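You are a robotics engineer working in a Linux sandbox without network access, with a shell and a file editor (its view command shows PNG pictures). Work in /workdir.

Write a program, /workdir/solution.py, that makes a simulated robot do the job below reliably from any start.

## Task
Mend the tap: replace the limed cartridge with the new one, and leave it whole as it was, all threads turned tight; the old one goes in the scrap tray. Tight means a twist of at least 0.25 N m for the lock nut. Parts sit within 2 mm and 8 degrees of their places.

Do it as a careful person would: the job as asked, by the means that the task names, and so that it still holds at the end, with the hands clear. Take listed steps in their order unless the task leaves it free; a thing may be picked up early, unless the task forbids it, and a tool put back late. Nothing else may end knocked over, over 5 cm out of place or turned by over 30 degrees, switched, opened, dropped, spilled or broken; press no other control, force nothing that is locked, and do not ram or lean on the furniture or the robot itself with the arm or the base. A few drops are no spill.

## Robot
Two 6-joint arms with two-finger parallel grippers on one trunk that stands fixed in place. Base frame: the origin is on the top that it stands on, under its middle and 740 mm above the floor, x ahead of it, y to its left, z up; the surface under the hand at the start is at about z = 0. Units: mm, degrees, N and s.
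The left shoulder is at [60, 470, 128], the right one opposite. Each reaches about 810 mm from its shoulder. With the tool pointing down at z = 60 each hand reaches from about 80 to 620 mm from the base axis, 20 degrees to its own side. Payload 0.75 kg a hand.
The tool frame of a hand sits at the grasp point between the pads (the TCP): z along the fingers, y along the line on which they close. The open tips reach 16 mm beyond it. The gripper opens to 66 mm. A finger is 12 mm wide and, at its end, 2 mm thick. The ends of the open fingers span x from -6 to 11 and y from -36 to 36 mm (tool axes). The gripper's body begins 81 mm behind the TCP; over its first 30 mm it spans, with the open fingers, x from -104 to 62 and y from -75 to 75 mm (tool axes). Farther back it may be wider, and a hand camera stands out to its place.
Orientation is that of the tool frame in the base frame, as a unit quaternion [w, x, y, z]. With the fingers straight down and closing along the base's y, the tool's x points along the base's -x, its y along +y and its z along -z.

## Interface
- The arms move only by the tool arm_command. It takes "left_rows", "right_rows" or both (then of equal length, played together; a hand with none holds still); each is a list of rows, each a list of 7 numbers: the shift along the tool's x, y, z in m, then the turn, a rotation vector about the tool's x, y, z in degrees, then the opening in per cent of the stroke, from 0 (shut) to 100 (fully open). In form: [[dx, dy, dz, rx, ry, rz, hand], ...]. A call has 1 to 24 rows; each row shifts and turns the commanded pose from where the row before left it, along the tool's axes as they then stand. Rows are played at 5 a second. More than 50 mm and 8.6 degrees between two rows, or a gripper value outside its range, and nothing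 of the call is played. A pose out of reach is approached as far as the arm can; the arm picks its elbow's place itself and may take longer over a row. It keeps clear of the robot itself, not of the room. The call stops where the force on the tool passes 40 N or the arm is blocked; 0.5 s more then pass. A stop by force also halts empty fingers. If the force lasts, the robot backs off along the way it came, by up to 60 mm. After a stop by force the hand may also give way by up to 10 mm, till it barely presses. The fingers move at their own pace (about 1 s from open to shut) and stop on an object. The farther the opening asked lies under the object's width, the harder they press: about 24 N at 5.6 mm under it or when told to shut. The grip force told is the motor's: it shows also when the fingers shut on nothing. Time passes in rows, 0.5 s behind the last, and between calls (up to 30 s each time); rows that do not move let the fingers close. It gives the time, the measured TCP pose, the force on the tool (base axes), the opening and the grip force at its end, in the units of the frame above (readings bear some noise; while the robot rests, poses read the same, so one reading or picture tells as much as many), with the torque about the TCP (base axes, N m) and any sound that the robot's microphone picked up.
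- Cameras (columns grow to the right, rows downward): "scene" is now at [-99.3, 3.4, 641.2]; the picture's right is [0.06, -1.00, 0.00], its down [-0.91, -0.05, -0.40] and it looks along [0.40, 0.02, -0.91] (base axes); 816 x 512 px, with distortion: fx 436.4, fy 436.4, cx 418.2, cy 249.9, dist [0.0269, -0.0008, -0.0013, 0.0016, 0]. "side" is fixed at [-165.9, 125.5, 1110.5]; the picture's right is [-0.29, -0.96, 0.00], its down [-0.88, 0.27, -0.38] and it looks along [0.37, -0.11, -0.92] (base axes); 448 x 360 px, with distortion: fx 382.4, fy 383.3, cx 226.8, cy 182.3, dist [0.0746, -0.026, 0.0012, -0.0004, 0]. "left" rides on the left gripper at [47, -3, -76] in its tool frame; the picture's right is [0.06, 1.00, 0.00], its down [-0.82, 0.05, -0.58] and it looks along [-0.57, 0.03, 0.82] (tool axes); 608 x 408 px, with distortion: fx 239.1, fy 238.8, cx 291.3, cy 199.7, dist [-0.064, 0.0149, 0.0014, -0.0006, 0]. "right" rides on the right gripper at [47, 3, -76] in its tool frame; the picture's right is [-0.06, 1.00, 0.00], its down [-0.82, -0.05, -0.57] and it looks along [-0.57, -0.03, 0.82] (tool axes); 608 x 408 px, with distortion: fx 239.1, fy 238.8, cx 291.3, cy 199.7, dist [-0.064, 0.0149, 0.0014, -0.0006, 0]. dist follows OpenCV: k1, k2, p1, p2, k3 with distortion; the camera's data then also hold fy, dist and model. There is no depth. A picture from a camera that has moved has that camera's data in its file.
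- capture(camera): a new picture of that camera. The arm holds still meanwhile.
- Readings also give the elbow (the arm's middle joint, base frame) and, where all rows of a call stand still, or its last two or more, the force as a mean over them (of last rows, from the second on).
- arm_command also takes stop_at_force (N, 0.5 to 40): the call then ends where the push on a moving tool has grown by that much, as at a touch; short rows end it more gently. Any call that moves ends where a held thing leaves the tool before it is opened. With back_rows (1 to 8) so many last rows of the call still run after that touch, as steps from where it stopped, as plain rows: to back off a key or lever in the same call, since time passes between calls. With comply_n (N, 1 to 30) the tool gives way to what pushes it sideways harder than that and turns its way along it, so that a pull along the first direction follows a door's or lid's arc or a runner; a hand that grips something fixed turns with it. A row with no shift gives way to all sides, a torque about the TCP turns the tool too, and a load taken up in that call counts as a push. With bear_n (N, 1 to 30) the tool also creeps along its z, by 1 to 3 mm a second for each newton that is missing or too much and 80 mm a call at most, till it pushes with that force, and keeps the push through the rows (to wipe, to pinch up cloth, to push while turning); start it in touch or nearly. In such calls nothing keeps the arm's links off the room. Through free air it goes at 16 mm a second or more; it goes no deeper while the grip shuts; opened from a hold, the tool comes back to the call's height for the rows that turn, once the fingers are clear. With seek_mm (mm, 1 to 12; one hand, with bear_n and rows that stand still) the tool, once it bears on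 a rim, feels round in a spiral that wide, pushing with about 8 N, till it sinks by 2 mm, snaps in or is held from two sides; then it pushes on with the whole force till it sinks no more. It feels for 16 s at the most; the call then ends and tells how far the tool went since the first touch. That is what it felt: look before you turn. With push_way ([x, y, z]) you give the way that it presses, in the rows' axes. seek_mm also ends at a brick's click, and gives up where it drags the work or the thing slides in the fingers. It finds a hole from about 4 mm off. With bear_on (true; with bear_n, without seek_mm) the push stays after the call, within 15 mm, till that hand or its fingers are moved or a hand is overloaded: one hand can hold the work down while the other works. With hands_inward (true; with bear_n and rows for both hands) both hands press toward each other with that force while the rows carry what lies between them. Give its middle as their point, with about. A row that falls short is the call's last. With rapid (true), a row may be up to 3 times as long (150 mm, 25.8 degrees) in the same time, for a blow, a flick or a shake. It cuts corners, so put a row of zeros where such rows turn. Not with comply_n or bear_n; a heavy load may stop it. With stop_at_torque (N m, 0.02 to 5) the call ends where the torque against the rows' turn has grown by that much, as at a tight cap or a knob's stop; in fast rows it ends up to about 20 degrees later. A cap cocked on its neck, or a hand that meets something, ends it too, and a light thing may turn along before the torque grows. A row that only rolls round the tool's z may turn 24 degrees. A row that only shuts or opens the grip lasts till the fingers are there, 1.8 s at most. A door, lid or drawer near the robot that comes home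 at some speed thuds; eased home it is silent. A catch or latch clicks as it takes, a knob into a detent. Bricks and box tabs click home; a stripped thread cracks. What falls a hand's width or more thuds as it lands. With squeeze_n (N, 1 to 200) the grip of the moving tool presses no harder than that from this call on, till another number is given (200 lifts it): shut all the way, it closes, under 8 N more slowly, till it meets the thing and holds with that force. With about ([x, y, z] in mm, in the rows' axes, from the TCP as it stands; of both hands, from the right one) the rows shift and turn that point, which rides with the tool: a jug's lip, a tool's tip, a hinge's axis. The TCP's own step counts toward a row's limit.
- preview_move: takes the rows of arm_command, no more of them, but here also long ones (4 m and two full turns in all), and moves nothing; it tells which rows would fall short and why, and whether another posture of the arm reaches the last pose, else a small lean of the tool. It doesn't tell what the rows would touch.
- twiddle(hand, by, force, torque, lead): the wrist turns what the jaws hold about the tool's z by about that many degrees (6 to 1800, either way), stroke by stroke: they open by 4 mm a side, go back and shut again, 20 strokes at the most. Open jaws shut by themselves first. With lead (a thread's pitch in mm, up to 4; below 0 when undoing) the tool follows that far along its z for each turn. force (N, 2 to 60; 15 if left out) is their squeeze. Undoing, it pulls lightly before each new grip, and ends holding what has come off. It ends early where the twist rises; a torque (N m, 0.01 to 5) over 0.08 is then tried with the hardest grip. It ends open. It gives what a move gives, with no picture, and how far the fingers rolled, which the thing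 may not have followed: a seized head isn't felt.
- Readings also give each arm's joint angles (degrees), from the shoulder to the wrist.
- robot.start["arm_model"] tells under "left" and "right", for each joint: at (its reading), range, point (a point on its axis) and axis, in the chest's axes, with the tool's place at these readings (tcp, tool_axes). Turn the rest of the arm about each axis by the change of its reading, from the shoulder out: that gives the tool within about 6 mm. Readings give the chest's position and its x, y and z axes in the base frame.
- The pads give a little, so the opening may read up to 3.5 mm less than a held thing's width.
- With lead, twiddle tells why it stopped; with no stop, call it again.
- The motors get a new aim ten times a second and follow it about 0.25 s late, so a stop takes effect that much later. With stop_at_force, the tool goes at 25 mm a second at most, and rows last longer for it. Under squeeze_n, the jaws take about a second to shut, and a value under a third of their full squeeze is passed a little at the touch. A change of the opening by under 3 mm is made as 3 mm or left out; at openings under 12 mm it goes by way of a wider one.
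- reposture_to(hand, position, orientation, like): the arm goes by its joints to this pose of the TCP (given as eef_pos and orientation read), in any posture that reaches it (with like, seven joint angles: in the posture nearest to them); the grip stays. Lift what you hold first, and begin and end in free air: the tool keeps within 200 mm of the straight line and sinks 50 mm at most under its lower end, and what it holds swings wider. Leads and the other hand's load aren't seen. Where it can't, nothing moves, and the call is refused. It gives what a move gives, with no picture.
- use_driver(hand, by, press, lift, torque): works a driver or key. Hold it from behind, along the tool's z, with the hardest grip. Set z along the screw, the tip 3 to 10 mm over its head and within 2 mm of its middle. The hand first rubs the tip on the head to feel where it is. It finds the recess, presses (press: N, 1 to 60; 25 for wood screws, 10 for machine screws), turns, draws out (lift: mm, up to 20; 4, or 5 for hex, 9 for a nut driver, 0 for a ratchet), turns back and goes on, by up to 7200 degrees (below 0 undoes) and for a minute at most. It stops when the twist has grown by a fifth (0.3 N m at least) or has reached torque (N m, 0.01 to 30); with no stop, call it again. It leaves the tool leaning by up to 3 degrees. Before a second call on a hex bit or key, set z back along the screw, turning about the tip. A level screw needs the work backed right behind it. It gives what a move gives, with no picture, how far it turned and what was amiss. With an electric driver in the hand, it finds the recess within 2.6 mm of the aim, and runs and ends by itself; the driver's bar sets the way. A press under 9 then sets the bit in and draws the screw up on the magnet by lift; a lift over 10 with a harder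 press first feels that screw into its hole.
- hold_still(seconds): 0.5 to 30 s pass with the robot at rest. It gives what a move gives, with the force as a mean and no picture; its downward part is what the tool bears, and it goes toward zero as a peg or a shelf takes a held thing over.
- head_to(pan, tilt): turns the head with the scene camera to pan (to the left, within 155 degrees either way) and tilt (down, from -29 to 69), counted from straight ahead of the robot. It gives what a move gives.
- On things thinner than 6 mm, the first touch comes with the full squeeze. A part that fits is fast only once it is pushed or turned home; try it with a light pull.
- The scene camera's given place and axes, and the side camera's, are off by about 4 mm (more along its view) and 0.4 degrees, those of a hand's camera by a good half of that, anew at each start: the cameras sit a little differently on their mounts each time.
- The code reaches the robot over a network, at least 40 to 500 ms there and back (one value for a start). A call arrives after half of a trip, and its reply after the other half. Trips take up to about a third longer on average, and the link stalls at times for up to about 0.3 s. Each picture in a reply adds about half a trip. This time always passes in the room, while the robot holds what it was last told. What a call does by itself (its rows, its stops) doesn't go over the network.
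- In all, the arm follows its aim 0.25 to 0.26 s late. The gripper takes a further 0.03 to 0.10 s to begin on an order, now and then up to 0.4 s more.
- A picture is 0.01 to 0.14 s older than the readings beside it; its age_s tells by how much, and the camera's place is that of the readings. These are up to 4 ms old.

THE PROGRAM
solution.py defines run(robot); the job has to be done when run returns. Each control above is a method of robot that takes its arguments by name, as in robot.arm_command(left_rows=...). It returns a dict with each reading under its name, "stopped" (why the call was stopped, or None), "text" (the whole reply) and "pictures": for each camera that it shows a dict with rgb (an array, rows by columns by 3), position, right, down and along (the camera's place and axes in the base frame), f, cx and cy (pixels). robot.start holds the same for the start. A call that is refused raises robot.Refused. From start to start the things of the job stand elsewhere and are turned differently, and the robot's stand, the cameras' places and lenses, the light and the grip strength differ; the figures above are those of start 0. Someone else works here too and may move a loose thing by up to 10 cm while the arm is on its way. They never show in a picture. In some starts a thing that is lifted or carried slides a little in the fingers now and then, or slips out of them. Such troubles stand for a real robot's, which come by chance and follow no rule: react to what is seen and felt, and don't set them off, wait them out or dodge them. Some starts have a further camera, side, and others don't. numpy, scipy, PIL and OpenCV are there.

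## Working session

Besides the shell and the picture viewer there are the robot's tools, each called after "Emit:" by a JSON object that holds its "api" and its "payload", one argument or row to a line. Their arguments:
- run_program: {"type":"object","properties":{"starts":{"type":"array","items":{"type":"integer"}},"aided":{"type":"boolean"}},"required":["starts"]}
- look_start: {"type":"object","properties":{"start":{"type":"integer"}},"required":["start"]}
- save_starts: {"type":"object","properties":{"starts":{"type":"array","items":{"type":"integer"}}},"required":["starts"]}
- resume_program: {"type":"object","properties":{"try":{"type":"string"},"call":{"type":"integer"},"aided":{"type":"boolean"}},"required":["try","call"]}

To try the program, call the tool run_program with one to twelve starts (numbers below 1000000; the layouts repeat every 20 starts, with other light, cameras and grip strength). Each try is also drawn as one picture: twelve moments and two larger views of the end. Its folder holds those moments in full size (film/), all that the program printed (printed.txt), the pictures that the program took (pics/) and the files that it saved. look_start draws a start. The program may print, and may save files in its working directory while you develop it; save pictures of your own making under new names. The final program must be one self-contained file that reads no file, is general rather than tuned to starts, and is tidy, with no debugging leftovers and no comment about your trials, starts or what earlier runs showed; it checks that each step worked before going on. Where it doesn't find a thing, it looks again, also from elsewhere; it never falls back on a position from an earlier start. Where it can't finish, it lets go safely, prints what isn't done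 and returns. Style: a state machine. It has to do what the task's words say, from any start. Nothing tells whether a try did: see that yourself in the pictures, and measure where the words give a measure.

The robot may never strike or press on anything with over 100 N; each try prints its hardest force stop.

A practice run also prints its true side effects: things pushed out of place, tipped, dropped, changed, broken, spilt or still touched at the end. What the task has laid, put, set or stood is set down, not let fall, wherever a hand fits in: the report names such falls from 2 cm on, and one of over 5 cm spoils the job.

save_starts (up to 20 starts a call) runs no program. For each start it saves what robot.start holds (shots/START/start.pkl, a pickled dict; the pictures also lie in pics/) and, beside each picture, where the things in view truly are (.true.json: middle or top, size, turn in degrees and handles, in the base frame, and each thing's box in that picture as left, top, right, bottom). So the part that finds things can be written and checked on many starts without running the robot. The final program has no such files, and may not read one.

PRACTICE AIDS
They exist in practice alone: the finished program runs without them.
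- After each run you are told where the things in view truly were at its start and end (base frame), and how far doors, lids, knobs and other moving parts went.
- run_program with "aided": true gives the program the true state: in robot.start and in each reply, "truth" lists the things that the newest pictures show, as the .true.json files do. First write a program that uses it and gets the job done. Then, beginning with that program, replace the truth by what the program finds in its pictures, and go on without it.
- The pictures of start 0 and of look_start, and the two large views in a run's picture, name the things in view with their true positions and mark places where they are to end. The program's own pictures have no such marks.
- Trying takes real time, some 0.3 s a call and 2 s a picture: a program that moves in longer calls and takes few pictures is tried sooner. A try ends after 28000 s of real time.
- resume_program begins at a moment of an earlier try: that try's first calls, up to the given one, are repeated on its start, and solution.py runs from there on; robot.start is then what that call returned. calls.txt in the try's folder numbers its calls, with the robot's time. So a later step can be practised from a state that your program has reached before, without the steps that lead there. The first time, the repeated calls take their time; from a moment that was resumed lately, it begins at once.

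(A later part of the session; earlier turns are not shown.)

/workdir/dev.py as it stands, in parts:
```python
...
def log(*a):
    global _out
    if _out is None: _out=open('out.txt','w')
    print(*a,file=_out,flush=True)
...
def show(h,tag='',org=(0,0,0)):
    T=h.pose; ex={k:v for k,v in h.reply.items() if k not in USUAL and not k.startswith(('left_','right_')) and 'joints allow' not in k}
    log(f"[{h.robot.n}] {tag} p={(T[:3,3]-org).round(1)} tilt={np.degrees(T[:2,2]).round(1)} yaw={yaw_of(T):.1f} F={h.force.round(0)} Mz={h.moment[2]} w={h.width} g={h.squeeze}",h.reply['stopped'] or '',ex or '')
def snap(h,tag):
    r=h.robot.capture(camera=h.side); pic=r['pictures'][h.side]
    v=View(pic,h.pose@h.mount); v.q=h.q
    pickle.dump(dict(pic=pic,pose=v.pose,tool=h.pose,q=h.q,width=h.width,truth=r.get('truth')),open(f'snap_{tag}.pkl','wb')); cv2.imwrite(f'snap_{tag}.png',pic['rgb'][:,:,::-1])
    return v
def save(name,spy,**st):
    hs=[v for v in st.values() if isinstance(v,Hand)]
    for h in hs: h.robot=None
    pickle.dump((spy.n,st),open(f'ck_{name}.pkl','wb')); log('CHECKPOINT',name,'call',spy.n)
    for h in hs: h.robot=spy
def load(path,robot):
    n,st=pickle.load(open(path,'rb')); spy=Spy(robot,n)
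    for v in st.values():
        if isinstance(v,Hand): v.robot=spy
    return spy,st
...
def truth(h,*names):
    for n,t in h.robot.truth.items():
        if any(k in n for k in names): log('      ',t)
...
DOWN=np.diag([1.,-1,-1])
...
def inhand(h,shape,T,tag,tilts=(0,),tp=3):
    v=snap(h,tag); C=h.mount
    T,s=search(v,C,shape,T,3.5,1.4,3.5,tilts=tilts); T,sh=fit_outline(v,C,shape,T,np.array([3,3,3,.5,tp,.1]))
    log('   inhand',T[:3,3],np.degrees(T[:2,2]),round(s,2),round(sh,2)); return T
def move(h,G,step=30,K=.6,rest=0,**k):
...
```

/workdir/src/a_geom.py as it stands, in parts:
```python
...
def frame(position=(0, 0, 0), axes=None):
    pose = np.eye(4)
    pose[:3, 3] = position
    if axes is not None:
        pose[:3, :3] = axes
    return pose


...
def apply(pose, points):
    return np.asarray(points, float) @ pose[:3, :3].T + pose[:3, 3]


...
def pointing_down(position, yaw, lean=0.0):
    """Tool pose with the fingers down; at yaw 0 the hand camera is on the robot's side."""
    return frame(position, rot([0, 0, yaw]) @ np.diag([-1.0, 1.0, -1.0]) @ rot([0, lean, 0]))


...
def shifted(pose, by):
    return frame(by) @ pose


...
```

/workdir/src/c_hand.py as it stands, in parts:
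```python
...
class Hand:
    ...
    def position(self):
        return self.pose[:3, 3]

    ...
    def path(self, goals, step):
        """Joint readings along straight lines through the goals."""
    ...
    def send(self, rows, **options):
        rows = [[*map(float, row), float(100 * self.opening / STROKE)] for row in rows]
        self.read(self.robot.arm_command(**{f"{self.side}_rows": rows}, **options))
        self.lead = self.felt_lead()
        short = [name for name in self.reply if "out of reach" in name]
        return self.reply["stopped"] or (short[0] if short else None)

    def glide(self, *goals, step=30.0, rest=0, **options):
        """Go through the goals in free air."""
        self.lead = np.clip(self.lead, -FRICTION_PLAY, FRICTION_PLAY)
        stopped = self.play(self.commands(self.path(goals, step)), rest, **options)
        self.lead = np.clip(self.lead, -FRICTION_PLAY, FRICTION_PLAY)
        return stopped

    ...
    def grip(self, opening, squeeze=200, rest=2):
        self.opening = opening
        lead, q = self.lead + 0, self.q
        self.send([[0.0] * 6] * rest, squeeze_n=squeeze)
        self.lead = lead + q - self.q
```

View /workdir/v/m.png

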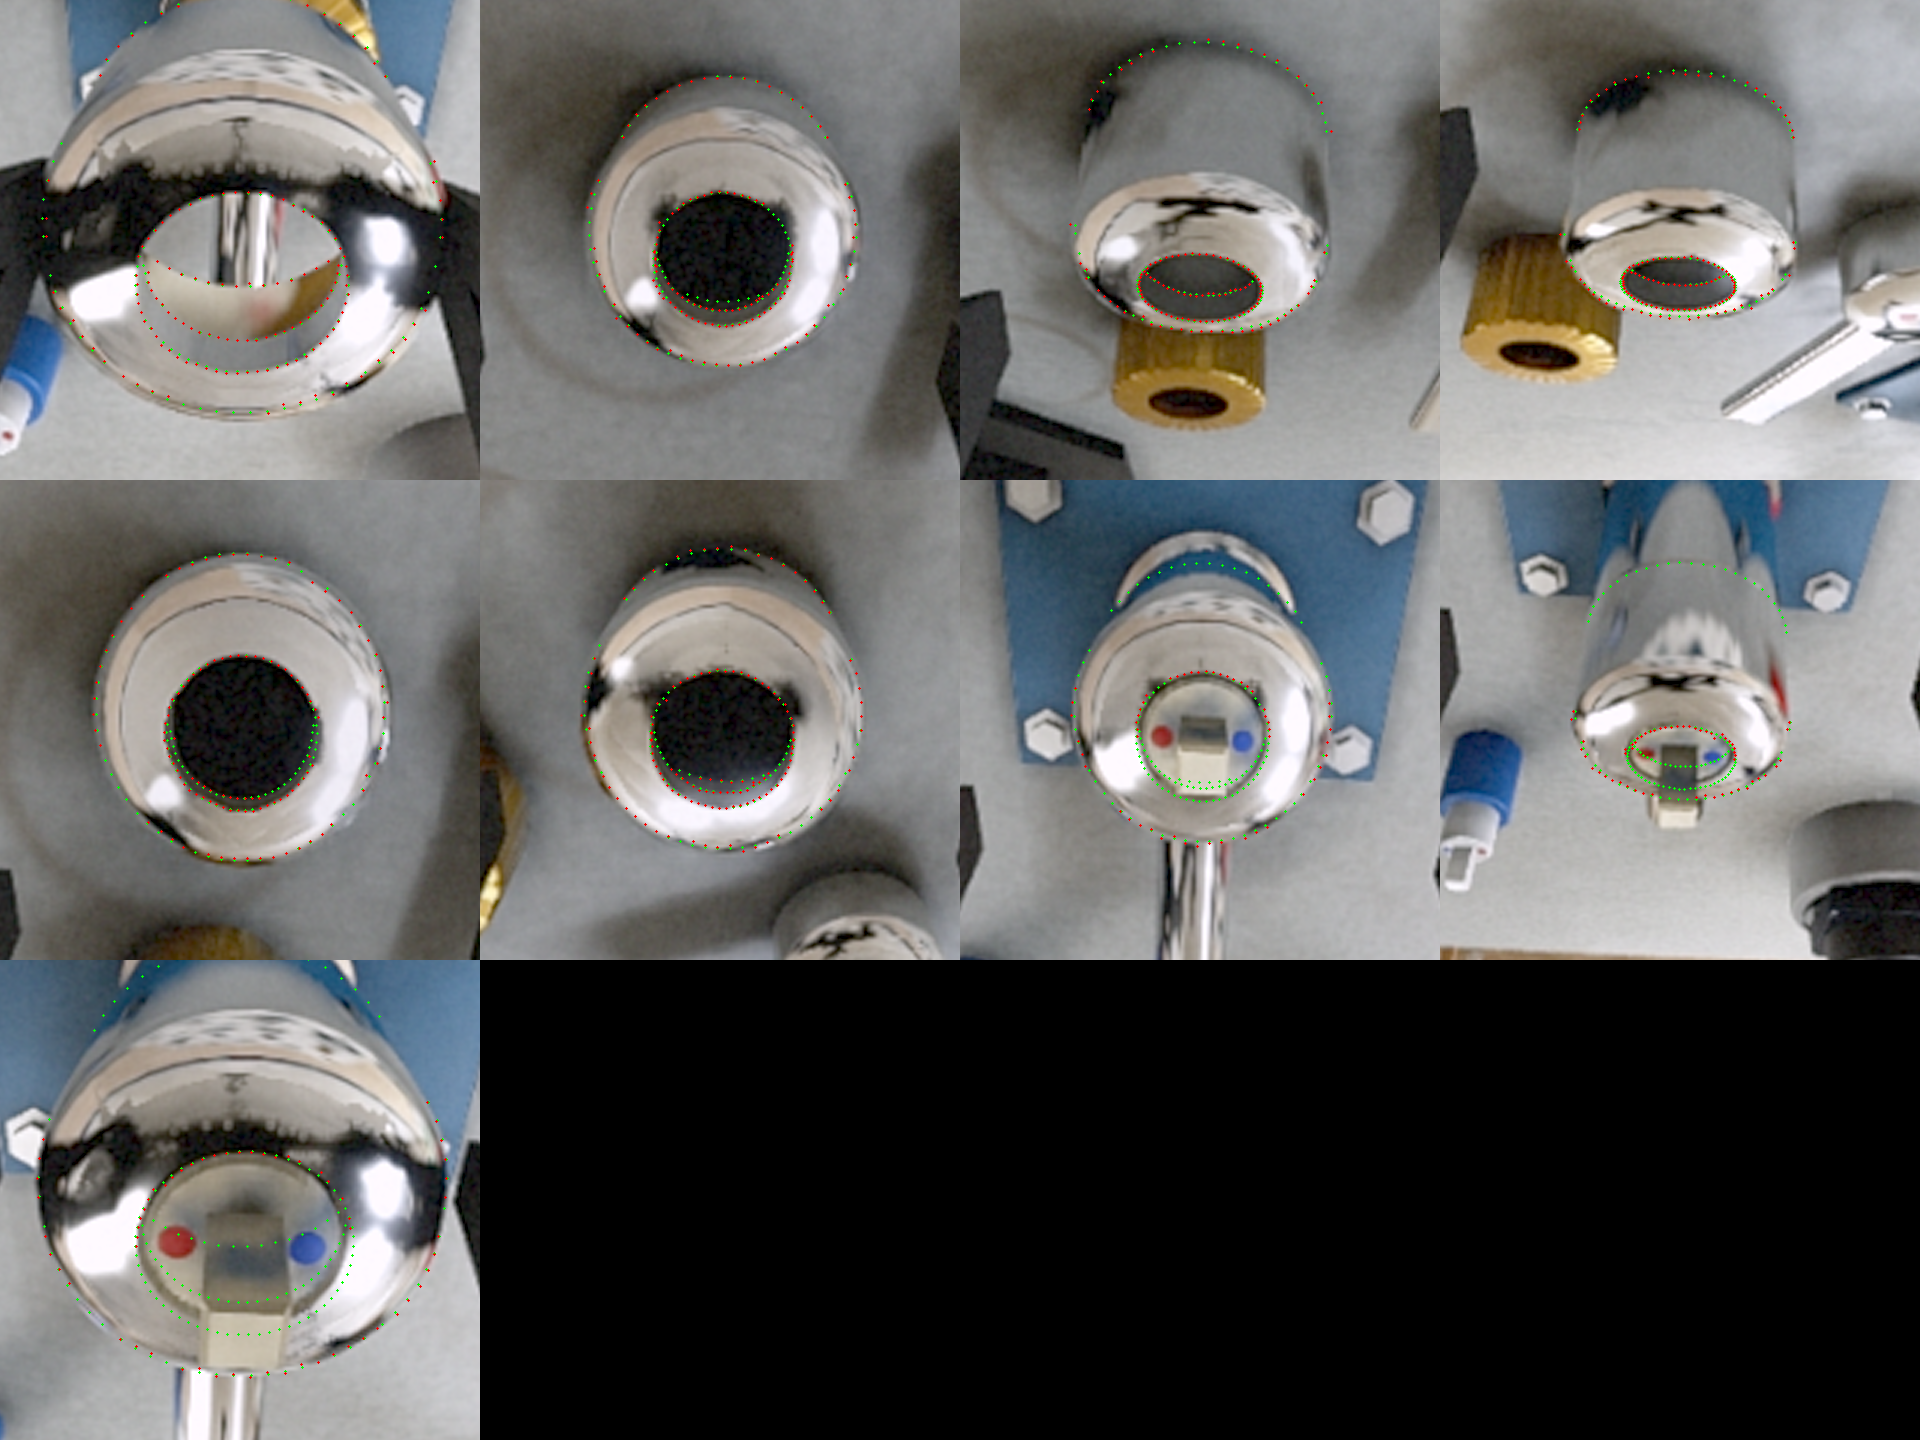

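```bash
cd /workdir && cut -c1-200 runs/008_start12/out.txt runs/007_start12/out.txt | grep -v pull
```

```text
[102] up p=[ -0.7   2.5 180. ] tilt=[-0.2  0.2] yaw=180.0 F=[-1. -0. -3.] Mz=0.06 w=53.0 g=32.7  
   plate says hand is off by [-0.25 -0.05 -0.35 -0.  ] 87 0.14
[106] low [1.8 1.6 0.4] [0.6 0.1 0.2] p=[ 61.1 210.1  44.9] tilt=[ 0.1 -0.1] yaw=179.9 F=[-3.  2.  0.] Mz=-0.08 w=53.0 g=32.8  
[107] touch p=[ 60.  209.   33.5] tilt=[ 0.1 -0. ] yaw=-179.8 F=[ 1. -1. -0.] Mz=0.0 w=53.0 g=33.1 stopped in row 8 (left hand): the force on the tool changed by as much as was asked; the commanded po
[108] open p=[ 58.9 209.8  33.5] tilt=[-0.1  0.2] yaw=-179.9 F=[ 3.  0. -0.] Mz=0.03 w=65.9 g=0.1  
       {'name': 'dome cover', 'centre': [299.0, 329.0, 19.0], 'size': [54.0, 54.0, 38.0], 'yaw': -89.0, 'tilt': 0, 'foot_top_z': [0.0, 39.0]}
   plate says hand is off by [ 0.06 -0.76  1.39  0.1 ] 83 0.13
[114] tap [3.5 2.8 0.5] [2.4 0.1 0.3] p=[ -2.4  -0.3 160.1] tilt=[0.2 0. ] yaw=179.6 F=[ 2. -5.  1.] Mz=0.04 w=65.9 g=0.0  
   plate says hand is off by [-0.11  0.01 -0.3   0.  ] 90 0.13
[117] tap [1.9 1.  0.2] [1.8 0.5 0.1] p=[  1.4   1.2 129.5] tilt=[ 0.  -0.1] yaw=179.9 F=[ 0. -0.  2.] Mz=-0.09 w=65.9 g=0.0  
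[118] nut [1.3 0.7 0.4] p=[ -1.    0.8 100.3] tilt=[-0.2  0.3] yaw=179.9 F=[ 1. -1.  2.] Mz=-0.12 w=65.9 g=0.0  
   plate says hand is off by [ 0.07  0.36 -0.29  0.03] 74 0.13
       {'name': 'lock nut', 'centre': [238.0, 120.0, 93.0], 'size': [48.0, 48.0, 30.0], 'yaw': -90.0, 'tilt': 0, 'foot_top_z': [78.0, 108.0]}
       {'name': 'pressure ring', 'centre': [238.0, 120.0, 99.0], 'size': [35.0, 35.0, 9.0], 'yaw': -90.0, 'tilt': 0, 'foot_top_z': [95.0, 104.0]}
CHECKPOINT nut call 119
[120] shut p=[-2.3 -1.8 99.3] tilt=[ 0.2 -0.2] yaw=179.8 F=[ 1. -0.  0.] Mz=-0.06 w=47.3 g=32.7  
   plate says hand is off by [ 0.04  0.49 -0.29  0.06] 79 0.14
[122] tw p=[ 6.7 -1.7 94.9] tilt=[-0.6  0.5] yaw=-1.9 F=[ 1. -1.  0.] Mz=-0.03 w=65.9 g=0.0  {'fingers rolled': -360.0, 'strokes': 4}
['time: 192.3', 'left_eef_pos: [240.4, 115.8, 99.9]', 'left_orientation: [-0.003, -0.002, 1.0, -0.016]', 'left_force: [1.3, -1.0, 0.4]', 'left_mean force: [0.97, -0.78, -0.06]', 'left_moment: [0.01, 0
   plate says hand is off by [-0.95  0.66 -0.11 -0.07] 69 0.2
       {'name': 'lock nut', 'centre': [238.0, 120.0, 94.0], 'size': [48.0, 48.0, 30.0], 'yaw': -91.0, 'tilt': 0, 'foot_top_z': [79.0, 109.0]}
       {'name': 'pressure ring', 'centre': [238.0, 120.0, 100.0], 'size': [35.0, 35.0, 9.0], 'yaw': -90.0, 'tilt': 0, 'foot_top_z': [95.0, 104.0]}
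CHECKPOINT nut2 call 123
[59] over [1.5 0.6 0.4] [1.3 0.5 0.3] [0.6 0.5 0.3] p=[ 60.5 130.4 175.5] tilt=[ 0.1 -0.2] yaw=180.0 F=[-3.  3. -2.] Mz=-0.05 w=43.1 g=32.9  
[61] low [1.4 1.6 0.3] [0.3 0.6 0.2] p=[ 60.3 129.5  34.4] tilt=[-0.2  0. ] yaw=179.9 F=[ 1. -0.  0.] Mz=0.07 w=43.1 g=32.8  
[62] z28 p=[ 59.9 130.4  26.5] tilt=[-0.2  0.3] yaw=179.6 F=[ 0. -0.  1.] Mz=0.02 w=43.1 g=33.2  
[63] z24 p=[ 59.9 130.5  23.5] tilt=[0.  0.1] yaw=179.6 F=[ 0. -1.  1.] Mz=-0.09 w=43.1 g=32.9  
[64] z22 p=[ 59.2 130.4  21.2] tilt=[-0.4  0.1] yaw=180.0 F=[-2.  1.  1.] Mz=-0.06 w=43.1 g=32.4  
[65] z20 p=[ 59.6 130.3  20.1] tilt=[-0.2  0.3] yaw=-179.9 F=[-1.  2.  6.] Mz=-0.08 w=43.1 g=32.4  
[66] z18 p=[ 61.  129.2  20. ] tilt=[ 0.2 -0. ] yaw=179.9 F=[-2.  0. 11.] Mz=0.09 w=43.1 g=33.1  
[67] z16 p=[ 61.4 129.1  18.7] tilt=[ 0.4 -0.4] yaw=-180.0 F=[-3.  2. 18.] Mz=0.06 w=42.9 g=32.3  
[69] open p=[ 61.8 129.4  18.8] tilt=[ 0.6 -0.3] yaw=179.9 F=[0. 0. 0.] Mz=0.01 w=65.9 g=0.1  
[72] up [0.6 6.8 0.3] [0.4 0.4 0.4] p=[ 60.1 129.8  90.4] tilt=[-0.3 -0. ] yaw=179.7 F=[-0. -0. -3.] Mz=-0.02 w=65.9 g=0.1  
       {'name': 'tap lever', 'centre': [265.0, 250.0, 17.0], 'size': [44.0, 111.0, 33.0], 'yaw': -91.0, 'tilt': 0, 'foot_top_z': [0.0, 33.0]}
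[76] up [1.  1.4 0.4] [0.7 2.4 0.4] [0.9 0.3 0.1] p=[ 59.5 129.7 174.7] tilt=[-0.   0.1] yaw=179.8 F=[1. 0. 2.] Mz=0.03 w=65.9 g=0.1  
[79] tap [2.4 1.8 0.5] [2.1 1.  0.4] [3.8 0.2 0.5] p=[  1.1  -3.6 175.2] tilt=[ 0.3 -0.4] yaw=179.8 F=[ 4. -4.  2.] Mz=0.01 w=65.9 g=0.1  
   plate says hand is off by [-0.31  0.11 -0.04 -0.  ] 93 0.17
[83] tap [2.9 1.9 0.3] [2.  1.8 0.4] [0.6 2.5 0.2] p=[ 70.1  -0.8 157.5] tilt=[-19.4   0.1] yaw=179.7 F=[ 5. -5.  1.] Mz=0.08 w=65.9 g=0.0  
   plate says hand is off by [ 0.03 -0.02  1.82  0.15] 86 0.13
[87] tap [1.6 0.9 0.4] [1.8 0.7 0.1] [1.9 0.5 0.3] p=[  0.4   1.9 159.5] tilt=[-0.   0.2] yaw=-180.0 F=[-3.  4. -2.] Mz=0.06 w=65.9 g=0.1  
[90] tap [1.  0.3 0.4] [1.8 1.3 0.4] [1.3 0.5 0.2] p=[ -0.6  -1.2 129.5] tilt=[ 0.1 -0.2] yaw=179.8 F=[-1. -1. -1.] Mz=0.06 w=65.9 g=0.1  
[91] dome [0.5 1.2 0.2] p=[  0.4  -0.3 109.2] tilt=[ 0.  -0.1] yaw=179.7 F=[ 1. -1.  2.] Mz=0.1 w=65.9 g=0.1  
   plate says hand is off by [ 0.1   0.3  -0.5   0.06] 83 0.17
[93] shut p=[  0.6  -0.8 108.7] tilt=[ 0.  -0.3] yaw=179.6 F=[-1.  0.  2.] Mz=0.07 w=53.0 g=33.0  
   plate says hand is off by [ 0.03  0.46 -0.54  0.06] 77 0.16
       {'name': 'dome cover', 'centre': [238.0, 121.0, 95.0], 'size': [54.0, 54.0, 38.0], 'yaw': -90.0, 'tilt': 0, 'foot_top_z': [76.0, 115.0]}
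       {'name': 'limed cartridge', 'centre': [238.0, 120.0, 93.0], 'size': [35.0, 35.0, 80.0], 'yaw': -90.0, 'tilt': 0, 'foot_top_z': [54.0, 133.0]}
CHECKPOINT dome call 94
   plate says hand is off by [-0.31  0.24 -0.37  0.06] 83 0.19
       {'name': 'dome cover', 'centre': [238.0, 121.0, 120.0], 'size': [54.0, 54.0, 38.0], 'yaw': -90.0, 'tilt': 0, 'foot_top_z': [100.0, 139.0]}
       {'name': 'limed cartridge', 'centre': [238.0, 120.0, 93.0], 'size': [35.0, 35.0, 80.0], 'yaw': -90.0, 'tilt': 0, 'foot_top_z': [54.0, 133.0]}
       {'name': 'lock nut', 'centre': [238.0, 120.0, 93.0], 'size': [48.0, 48.0, 30.0], 'yaw': -90.0, 'tilt': 0, 'foot_top_z': [78.0, 108.0]}
CHECKPOINT dome2 call 101
```

```bash
cd /workdir && cat >> dev.py <<'EOF'
RING=([(17.25,0),(17.25,8.7)],[(12.6,8.7),(12.6,0)])
NUT=([(23.7,0),(23.7,29),(22.7,30)],[(12.66,30),(20.85,0)])
DOME=([(26.85,0),(26.5,28.4),(25.6,31.3),(24.8,33.8),(23.3,35.7)],[(12.9,39.2),(12.9,32.3),(24.75,0)])
EOF
cat > solution.py <<'EOF'
import sys; sys.path.insert(0,'/workdir')
from dev import *
def run(robot):
    spy,st=load('/workdir/runs/018_start12/ck_nutover.pkl',robot); h,tap=st['h'],st['tap']; o=tap[:3,3]
    P=lambda x,y,z,yaw,lean=0: tap@pointing_down([x,y,z],yaw,lean)
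    ax=np.array([238.2,121.3,0])
    def lower(mid,zs,free,force=6):
        for z in zs:
            g=P(0,0,0,-180); G=shifted(g,ax+[0,0,z]-apply(g,mid))
            s=move(h,G,step=2 if z<free+10 else 5,**({'stop_at_force':force} if z<free else {})); log('  ',z,apply(h.pose,mid)-ax,h.force,'STOP' if s else '')
            if s: return True
    T=inhand(h,NUT,frame([-1,0,25],DOWN),'nh1',tp=1); mid=apply(T,[0,0,0])
    lower(mid,(125,112,107,103,99,96,93,90,87,84,81,78),110); truth(h,'nut','ring'); snap(h,'nh2'); truth(h,'nut')
    h.send([[0]*6]*3,bear_n=4); show(h,'bear',o); snap(h,'t'); truth(h,'nut')
    h.grip(62,rest=2); snap(h,'nh3'); truth(h,'nut'); show(h,'open',o)
    save('nuton',spy,h=h,tap=tap)
    for k in range(7):
        z=h.position[2] if k else 105
        h.glide(P(0,0,z,50),rest=0); move(h,P(0,0,z,50)); show(h,'back',o); h.grip(0,rest=3); show(h,'shut',o)
        for j in range(4):
            s=h.send([[0,0,0,0,0,8]]*8,bear_n=3,stop_at_torque=.4); show(h,'  turn',o)
            if s: break
        snap(h,f'k{k}'); truth(h,'nut')
        if s: break
        h.grip(62,rest=2)
    save('nuttight',spy,h=h,tap=tap)
EOF
```

```text
(no output)
```

Emit:
{"api": "resume_program", "payload": {
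  "try": "018_start12",
  "call": 373,
  "aided": true
}}

```text
start 12: the program ran to its end; ended at 634 s after 65 calls; force stops 0; side effects: mx nut is still touched; picture: runs/019_start12/film.png
truly, at the start (base frame, mm): cartridge middle [82.0, 215.0, 40.0], turned 89.0 degrees; dome cover middle [238.0, 120.0, 95.0], turned -90.0 degrees; tap lever middle [204.0, 120.0, 132.0], turned -90.0 degrees; scrap tray top [168.0, -110.0, 4.0], turned -97.0 degrees; toilet roll middle [418.0, -500.0, 49.0], turned -11.0 degrees; leaflet middle [507.0, 131.0, 133.0], turned -102.0 degrees; airer arm middle [498.0, -220.0, 6.0], turned 6.0 degrees
truly, at the end (base frame, mm): cartridge middle [238.0, 120.0, 93.0], turned -91.0 degrees; pressure ring middle [239.0, 120.0, 99.0], turned -90.0 degrees; dome cover middle [299.0, 329.0, 19.0], turned -89.0 degrees; tap lever middle [265.0, 250.0, 17.0], turned -91.0 degrees; lock nut middle [238.0, 120.0, 93.0], turned -87.0 degrees; limed cartridge middle [258.0, 11.0, 40.0], turned -89.0 degrees; scrap tray top [168.0, -110.0, 4.0], turned -97.0 degrees; scrap tray middle [168.0, -110.0, 15.0], turned -97.0 degrees; leaflet middle [507.0, 131.0, 133.0], turned -102.0 degrees; toilet roll middle [418.0, -500.0, 49.0], turned -11.0 degrees; airer arm middle [498.0, -220.0, 6.0], turned 6.0 degrees
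```

```bash
cd /workdir && D=$(ls -d runs/*/ | tail -1); cat ${D}out.txt | cut -c1-300
```

```text
   inhand [-1.19 -0.6  24.89] [0.94 0.26] 0.75 0.82
   125 [ -0.31  -1.45 126.78] [-0.7 -0.7  1. ] 
   112 [  0.72  -0.15 111.18] [-0.6 -0.1  1.3] 
   107 [  0.14  -0.84 105.79] [ 2.6 -4.  -0.4] 
   103 [ -0.98   0.79 101.1 ] [ 3.4 -6.  -0.9] 
   99 [-0.5   1.24 98.67] [ 0.   1.2 -0.3] 
   96 [ 0.23 -0.18 95.63] [ 0.1 -0.4  2. ] 
   93 [ 0.37 -0.43 92.88] [ 0.5 -0.5  1.4] 
   90 [ 0.4  -0.57 90.24] [-0.1 -0.9  5.1] 
   87 [ 0.37 -0.53 90.14] [ 0.2 -2.5 11. ] 
   84 [ 0.52 -1.14 89.09] [-0.4 -0.2 15.9] 
   81 [ 0.76 -0.94 84.85] [-0.1  1.7 15. ] 
   78 [ 0.65 -0.96 79.42] [ 0.5  1.7 17. ] 
       {'name': 'pressure ring', 'centre': [239.0, 120.0, 100.0], 'size': [35.0, 35.0, 9.0], 'yaw': -90.0, 'tilt': 0, 'foot_top_z': [95.0, 104.0]}
       {'name': 'lock nut', 'centre': [239.0, 119.0, 104.0], 'size': [48.0, 48.0, 30.0], 'yaw': -56.0, 'tilt': 1, 'foot_top_z': [88.0, 119.0]}
       {'name': 'lock nut', 'centre': [239.0, 119.0, 104.0], 'size': [48.0, 48.0, 30.0], 'yaw': -56.0, 'tilt': 1, 'foot_top_z': [88.0, 119.0]}
[388] bear p=[  1.   -0.6 102.1] tilt=[-0.2  0.4] yaw=179.9 F=[ 2. -2. -0.] Mz=-0.06 w=46.5 g=33.0  
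       {'name': 'lock nut', 'centre': [238.0, 120.0, 101.0], 'size': [48.0, 48.0, 30.0], 'yaw': -56.0, 'tilt': 2, 'foot_top_z': [85.0, 117.0]}
       {'name': 'lock nut', 'centre': [238.0, 120.0, 97.0], 'size': [48.0, 48.0, 30.0], 'yaw': -56.0, 'tilt': 0, 'foot_top_z': [82.0, 112.0]}
[391] open p=[ -1.2   3.3 101.8] tilt=[-0.9  1.6] yaw=179.9 F=[-1.  2.  0.] Mz=-0.06 w=61.6 g=0.1  
CHECKPOINT nuton call 391
[394] back p=[  0.2  -1.  103.7] tilt=[-0.  0.] yaw=50.0 F=[ 2. -5.  0.] Mz=-0.06 w=61.6 g=0.0  
[395] shut p=[  0.4  -0.5 104.4] tilt=[-0.1 -0.1] yaw=50.4 F=[ 1. -4. -0.] Mz=-0.06 w=46.7 g=32.8  
[396]   turn p=[  0.2  -0.3 103.8] tilt=[ 0.1 -0.6] yaw=-12.9 F=[-1.  1.  1.] Mz=0.13 w=46.7 g=32.7  
[397]   turn p=[  0.6   0.1 103.2] tilt=[ 0.1 -0.6] yaw=-76.8 F=[ 0. -0.  8.] Mz=0.1 w=46.5 g=32.0  
[398]   turn p=[  1.1  -0.1 102.7] tilt=[ 0.1 -0.9] yaw=-140.7 F=[ 0. -2.  1.] Mz=0.09 w=46.5 g=32.2  
[399]   turn p=[  1.2  -0.9 102.1] tilt=[ 0.2 -1.1] yaw=155.4 F=[-2.  2.  5.] Mz=0.14 w=46.5 g=32.3  
       {'name': 'lock nut', 'centre': [238.0, 120.0, 96.0], 'size': [48.0, 48.0, 30.0], 'yaw': 52.0, 'tilt': 0, 'foot_top_z': [81.0, 111.0]}
[404] back p=[-0.2 -1.  99.9] tilt=[-0.1  0.2] yaw=49.8 F=[ 3. -5.  1.] Mz=-0.09 w=61.6 g=0.1  
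[405] shut p=[ 0.3 -0.8 99.8] tilt=[0.1 0.2] yaw=49.9 F=[ 5. -7.  0.] Mz=0.0 w=47.1 g=33.5  
[406]   turn p=[ 0.3 -0.8 99.5] tilt=[ 0.2 -0.3] yaw=-13.4 F=[ 1. -1.  5.] Mz=0.11 w=47.1 g=32.1  
[407]   turn p=[ 0.6 -0.4 98.9] tilt=[ 0.2 -0.3] yaw=-77.2 F=[ 2. -1.  6.] Mz=0.1 w=47.1 g=32.8  
[408]   turn p=[ 0.7 -0.4 98.3] tilt=[ 0.2 -0.4] yaw=-141.2 F=[ 1. -1.  7.] Mz=0.09 w=47.1 g=33.2  
[409]   turn p=[ 0.5 -0.7 97.9] tilt=[ 0.3 -0.5] yaw=154.6 F=[ 2. -1.  1.] Mz=0.09 w=47.1 g=32.9  
       {'name': 'lock nut', 'centre': [238.0, 120.0, 95.0], 'size': [48.0, 48.0, 30.0], 'yaw': 158.0, 'tilt': 0, 'foot_top_z': [80.0, 110.0]}
[414] back p=[ 0.1 -0.6 96.7] tilt=[-0.1  0.2] yaw=49.8 F=[ 3. -5.  0.] Mz=-0.06 w=62.1 g=0.2  
[415] shut p=[ 0.7 -0.3 96.1] tilt=[ 0.1 -0. ] yaw=50.2 F=[ 2. -4. -1.] Mz=-0.05 w=46.9 g=32.4  
[416]   turn p=[ 0.9 -0.4 95.6] tilt=[ 0.1 -0.6] yaw=-12.9 F=[ 0. -1.  6.] Mz=0.11 w=46.9 g=32.0  
[417]   turn p=[ 0.7 -0.9 95.1] tilt=[ 0.  -0.9] yaw=-77.0 F=[ 0. -1.  5.] Mz=0.1 w=46.9 g=32.7  
[418]   turn p=[ 0.2 -0.7 94.7] tilt=[ 0.  -0.8] yaw=-140.9 F=[-0. -2.  8.] Mz=0.11 w=46.7 g=31.9  
[419]   turn p=[ 0.3 -0.4 94. ] tilt=[ 0.1 -0.8] yaw=155.0 F=[-1. -1.  3.] Mz=0.14 w=46.5 g=31.6  
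       {'name': 'lock nut', 'centre': [238.0, 120.0, 94.0], 'size': [48.0, 48.0, 30.0], 'yaw': -101.0, 'tilt': 0, 'foot_top_z': [79.0, 109.0]}
[424] back p=[ 0.7 -1.1 94.6] tilt=[ 0.2 -0.2] yaw=50.2 F=[1. 0. 1.] Mz=-0.06 w=61.6 g=0.1  
[425] shut p=[ 0.2 -0.9 94.4] tilt=[ 0.2 -0.1] yaw=50.2 F=[ 1. -1.  4.] Mz=-0.08 w=46.7 g=32.5  
[426]   turn p=[-0.  -0.3 93.9] tilt=[ 0.1 -0. ] yaw=-13.0 F=[0. 2. 1.] Mz=0.11 w=46.7 g=32.1  
[427]   turn p=[ 0.4  0.2 93.5] tilt=[0.2 0. ] yaw=-77.0 F=[1. 1. 9.] Mz=0.12 w=46.5 g=31.9  
[428]   turn p=[ 1.3 -0.1 93.2] tilt=[ 0.3 -0.2] yaw=-141.1 F=[ 0. -0.  4.] Mz=0.08 w=46.5 g=32.6  
[429]   turn p=[ 1.1 -1.2 92.9] tilt=[ 0.3 -0.4] yaw=154.8 F=[ 1. -1.  5.] Mz=0.15 w=46.5 g=32.1  
       {'name': 'lock nut', 'centre': [238.0, 120.0, 93.0], 'size': [48.0, 48.0, 30.0], 'yaw': 6.0, 'tilt': 0, 'foot_top_z': [78.0, 108.0]}
[434] back p=[-0.8 -0.5 91.9] tilt=[-0.3  0.3] yaw=49.8 F=[ 2. -6. -0.] Mz=-0.09 w=61.6 g=0.1  
[435] shut p=[ 0.8 -0.2 91.9] tilt=[0.1 0.2] yaw=50.4 F=[ 2. -4. -0.] Mz=-0.14 w=47.1 g=32.5  
[436]   turn p=[ 1.1 -0.7 91.5] tilt=[ 0.2 -0.6] yaw=-12.6 F=[ 1. -4.  7.] Mz=0.14 w=47.3 g=32.8  
[437]   turn p=[ 0.5 -0.2 90.8] tilt=[-0.1 -0.8] yaw=-56.3 F=[-0.  1. -1.] Mz=-0.31 w=46.7 g=31.0 stopped in row 7 (left hand): the torque grew by the amount asked; the commanded pose is now the measured one {'stopped in row 7 (left hand)': 'the torque grew by the amount asked; the commanded pose is
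       {'name': 'lock nut', 'centre': [238.0, 120.0, 93.0], 'size': [48.0, 48.0, 30.0], 'yaw': -87.0, 'tilt': 0, 'foot_top_z': [78.0, 108.0]}
CHECKPOINT nuttight call 438
```

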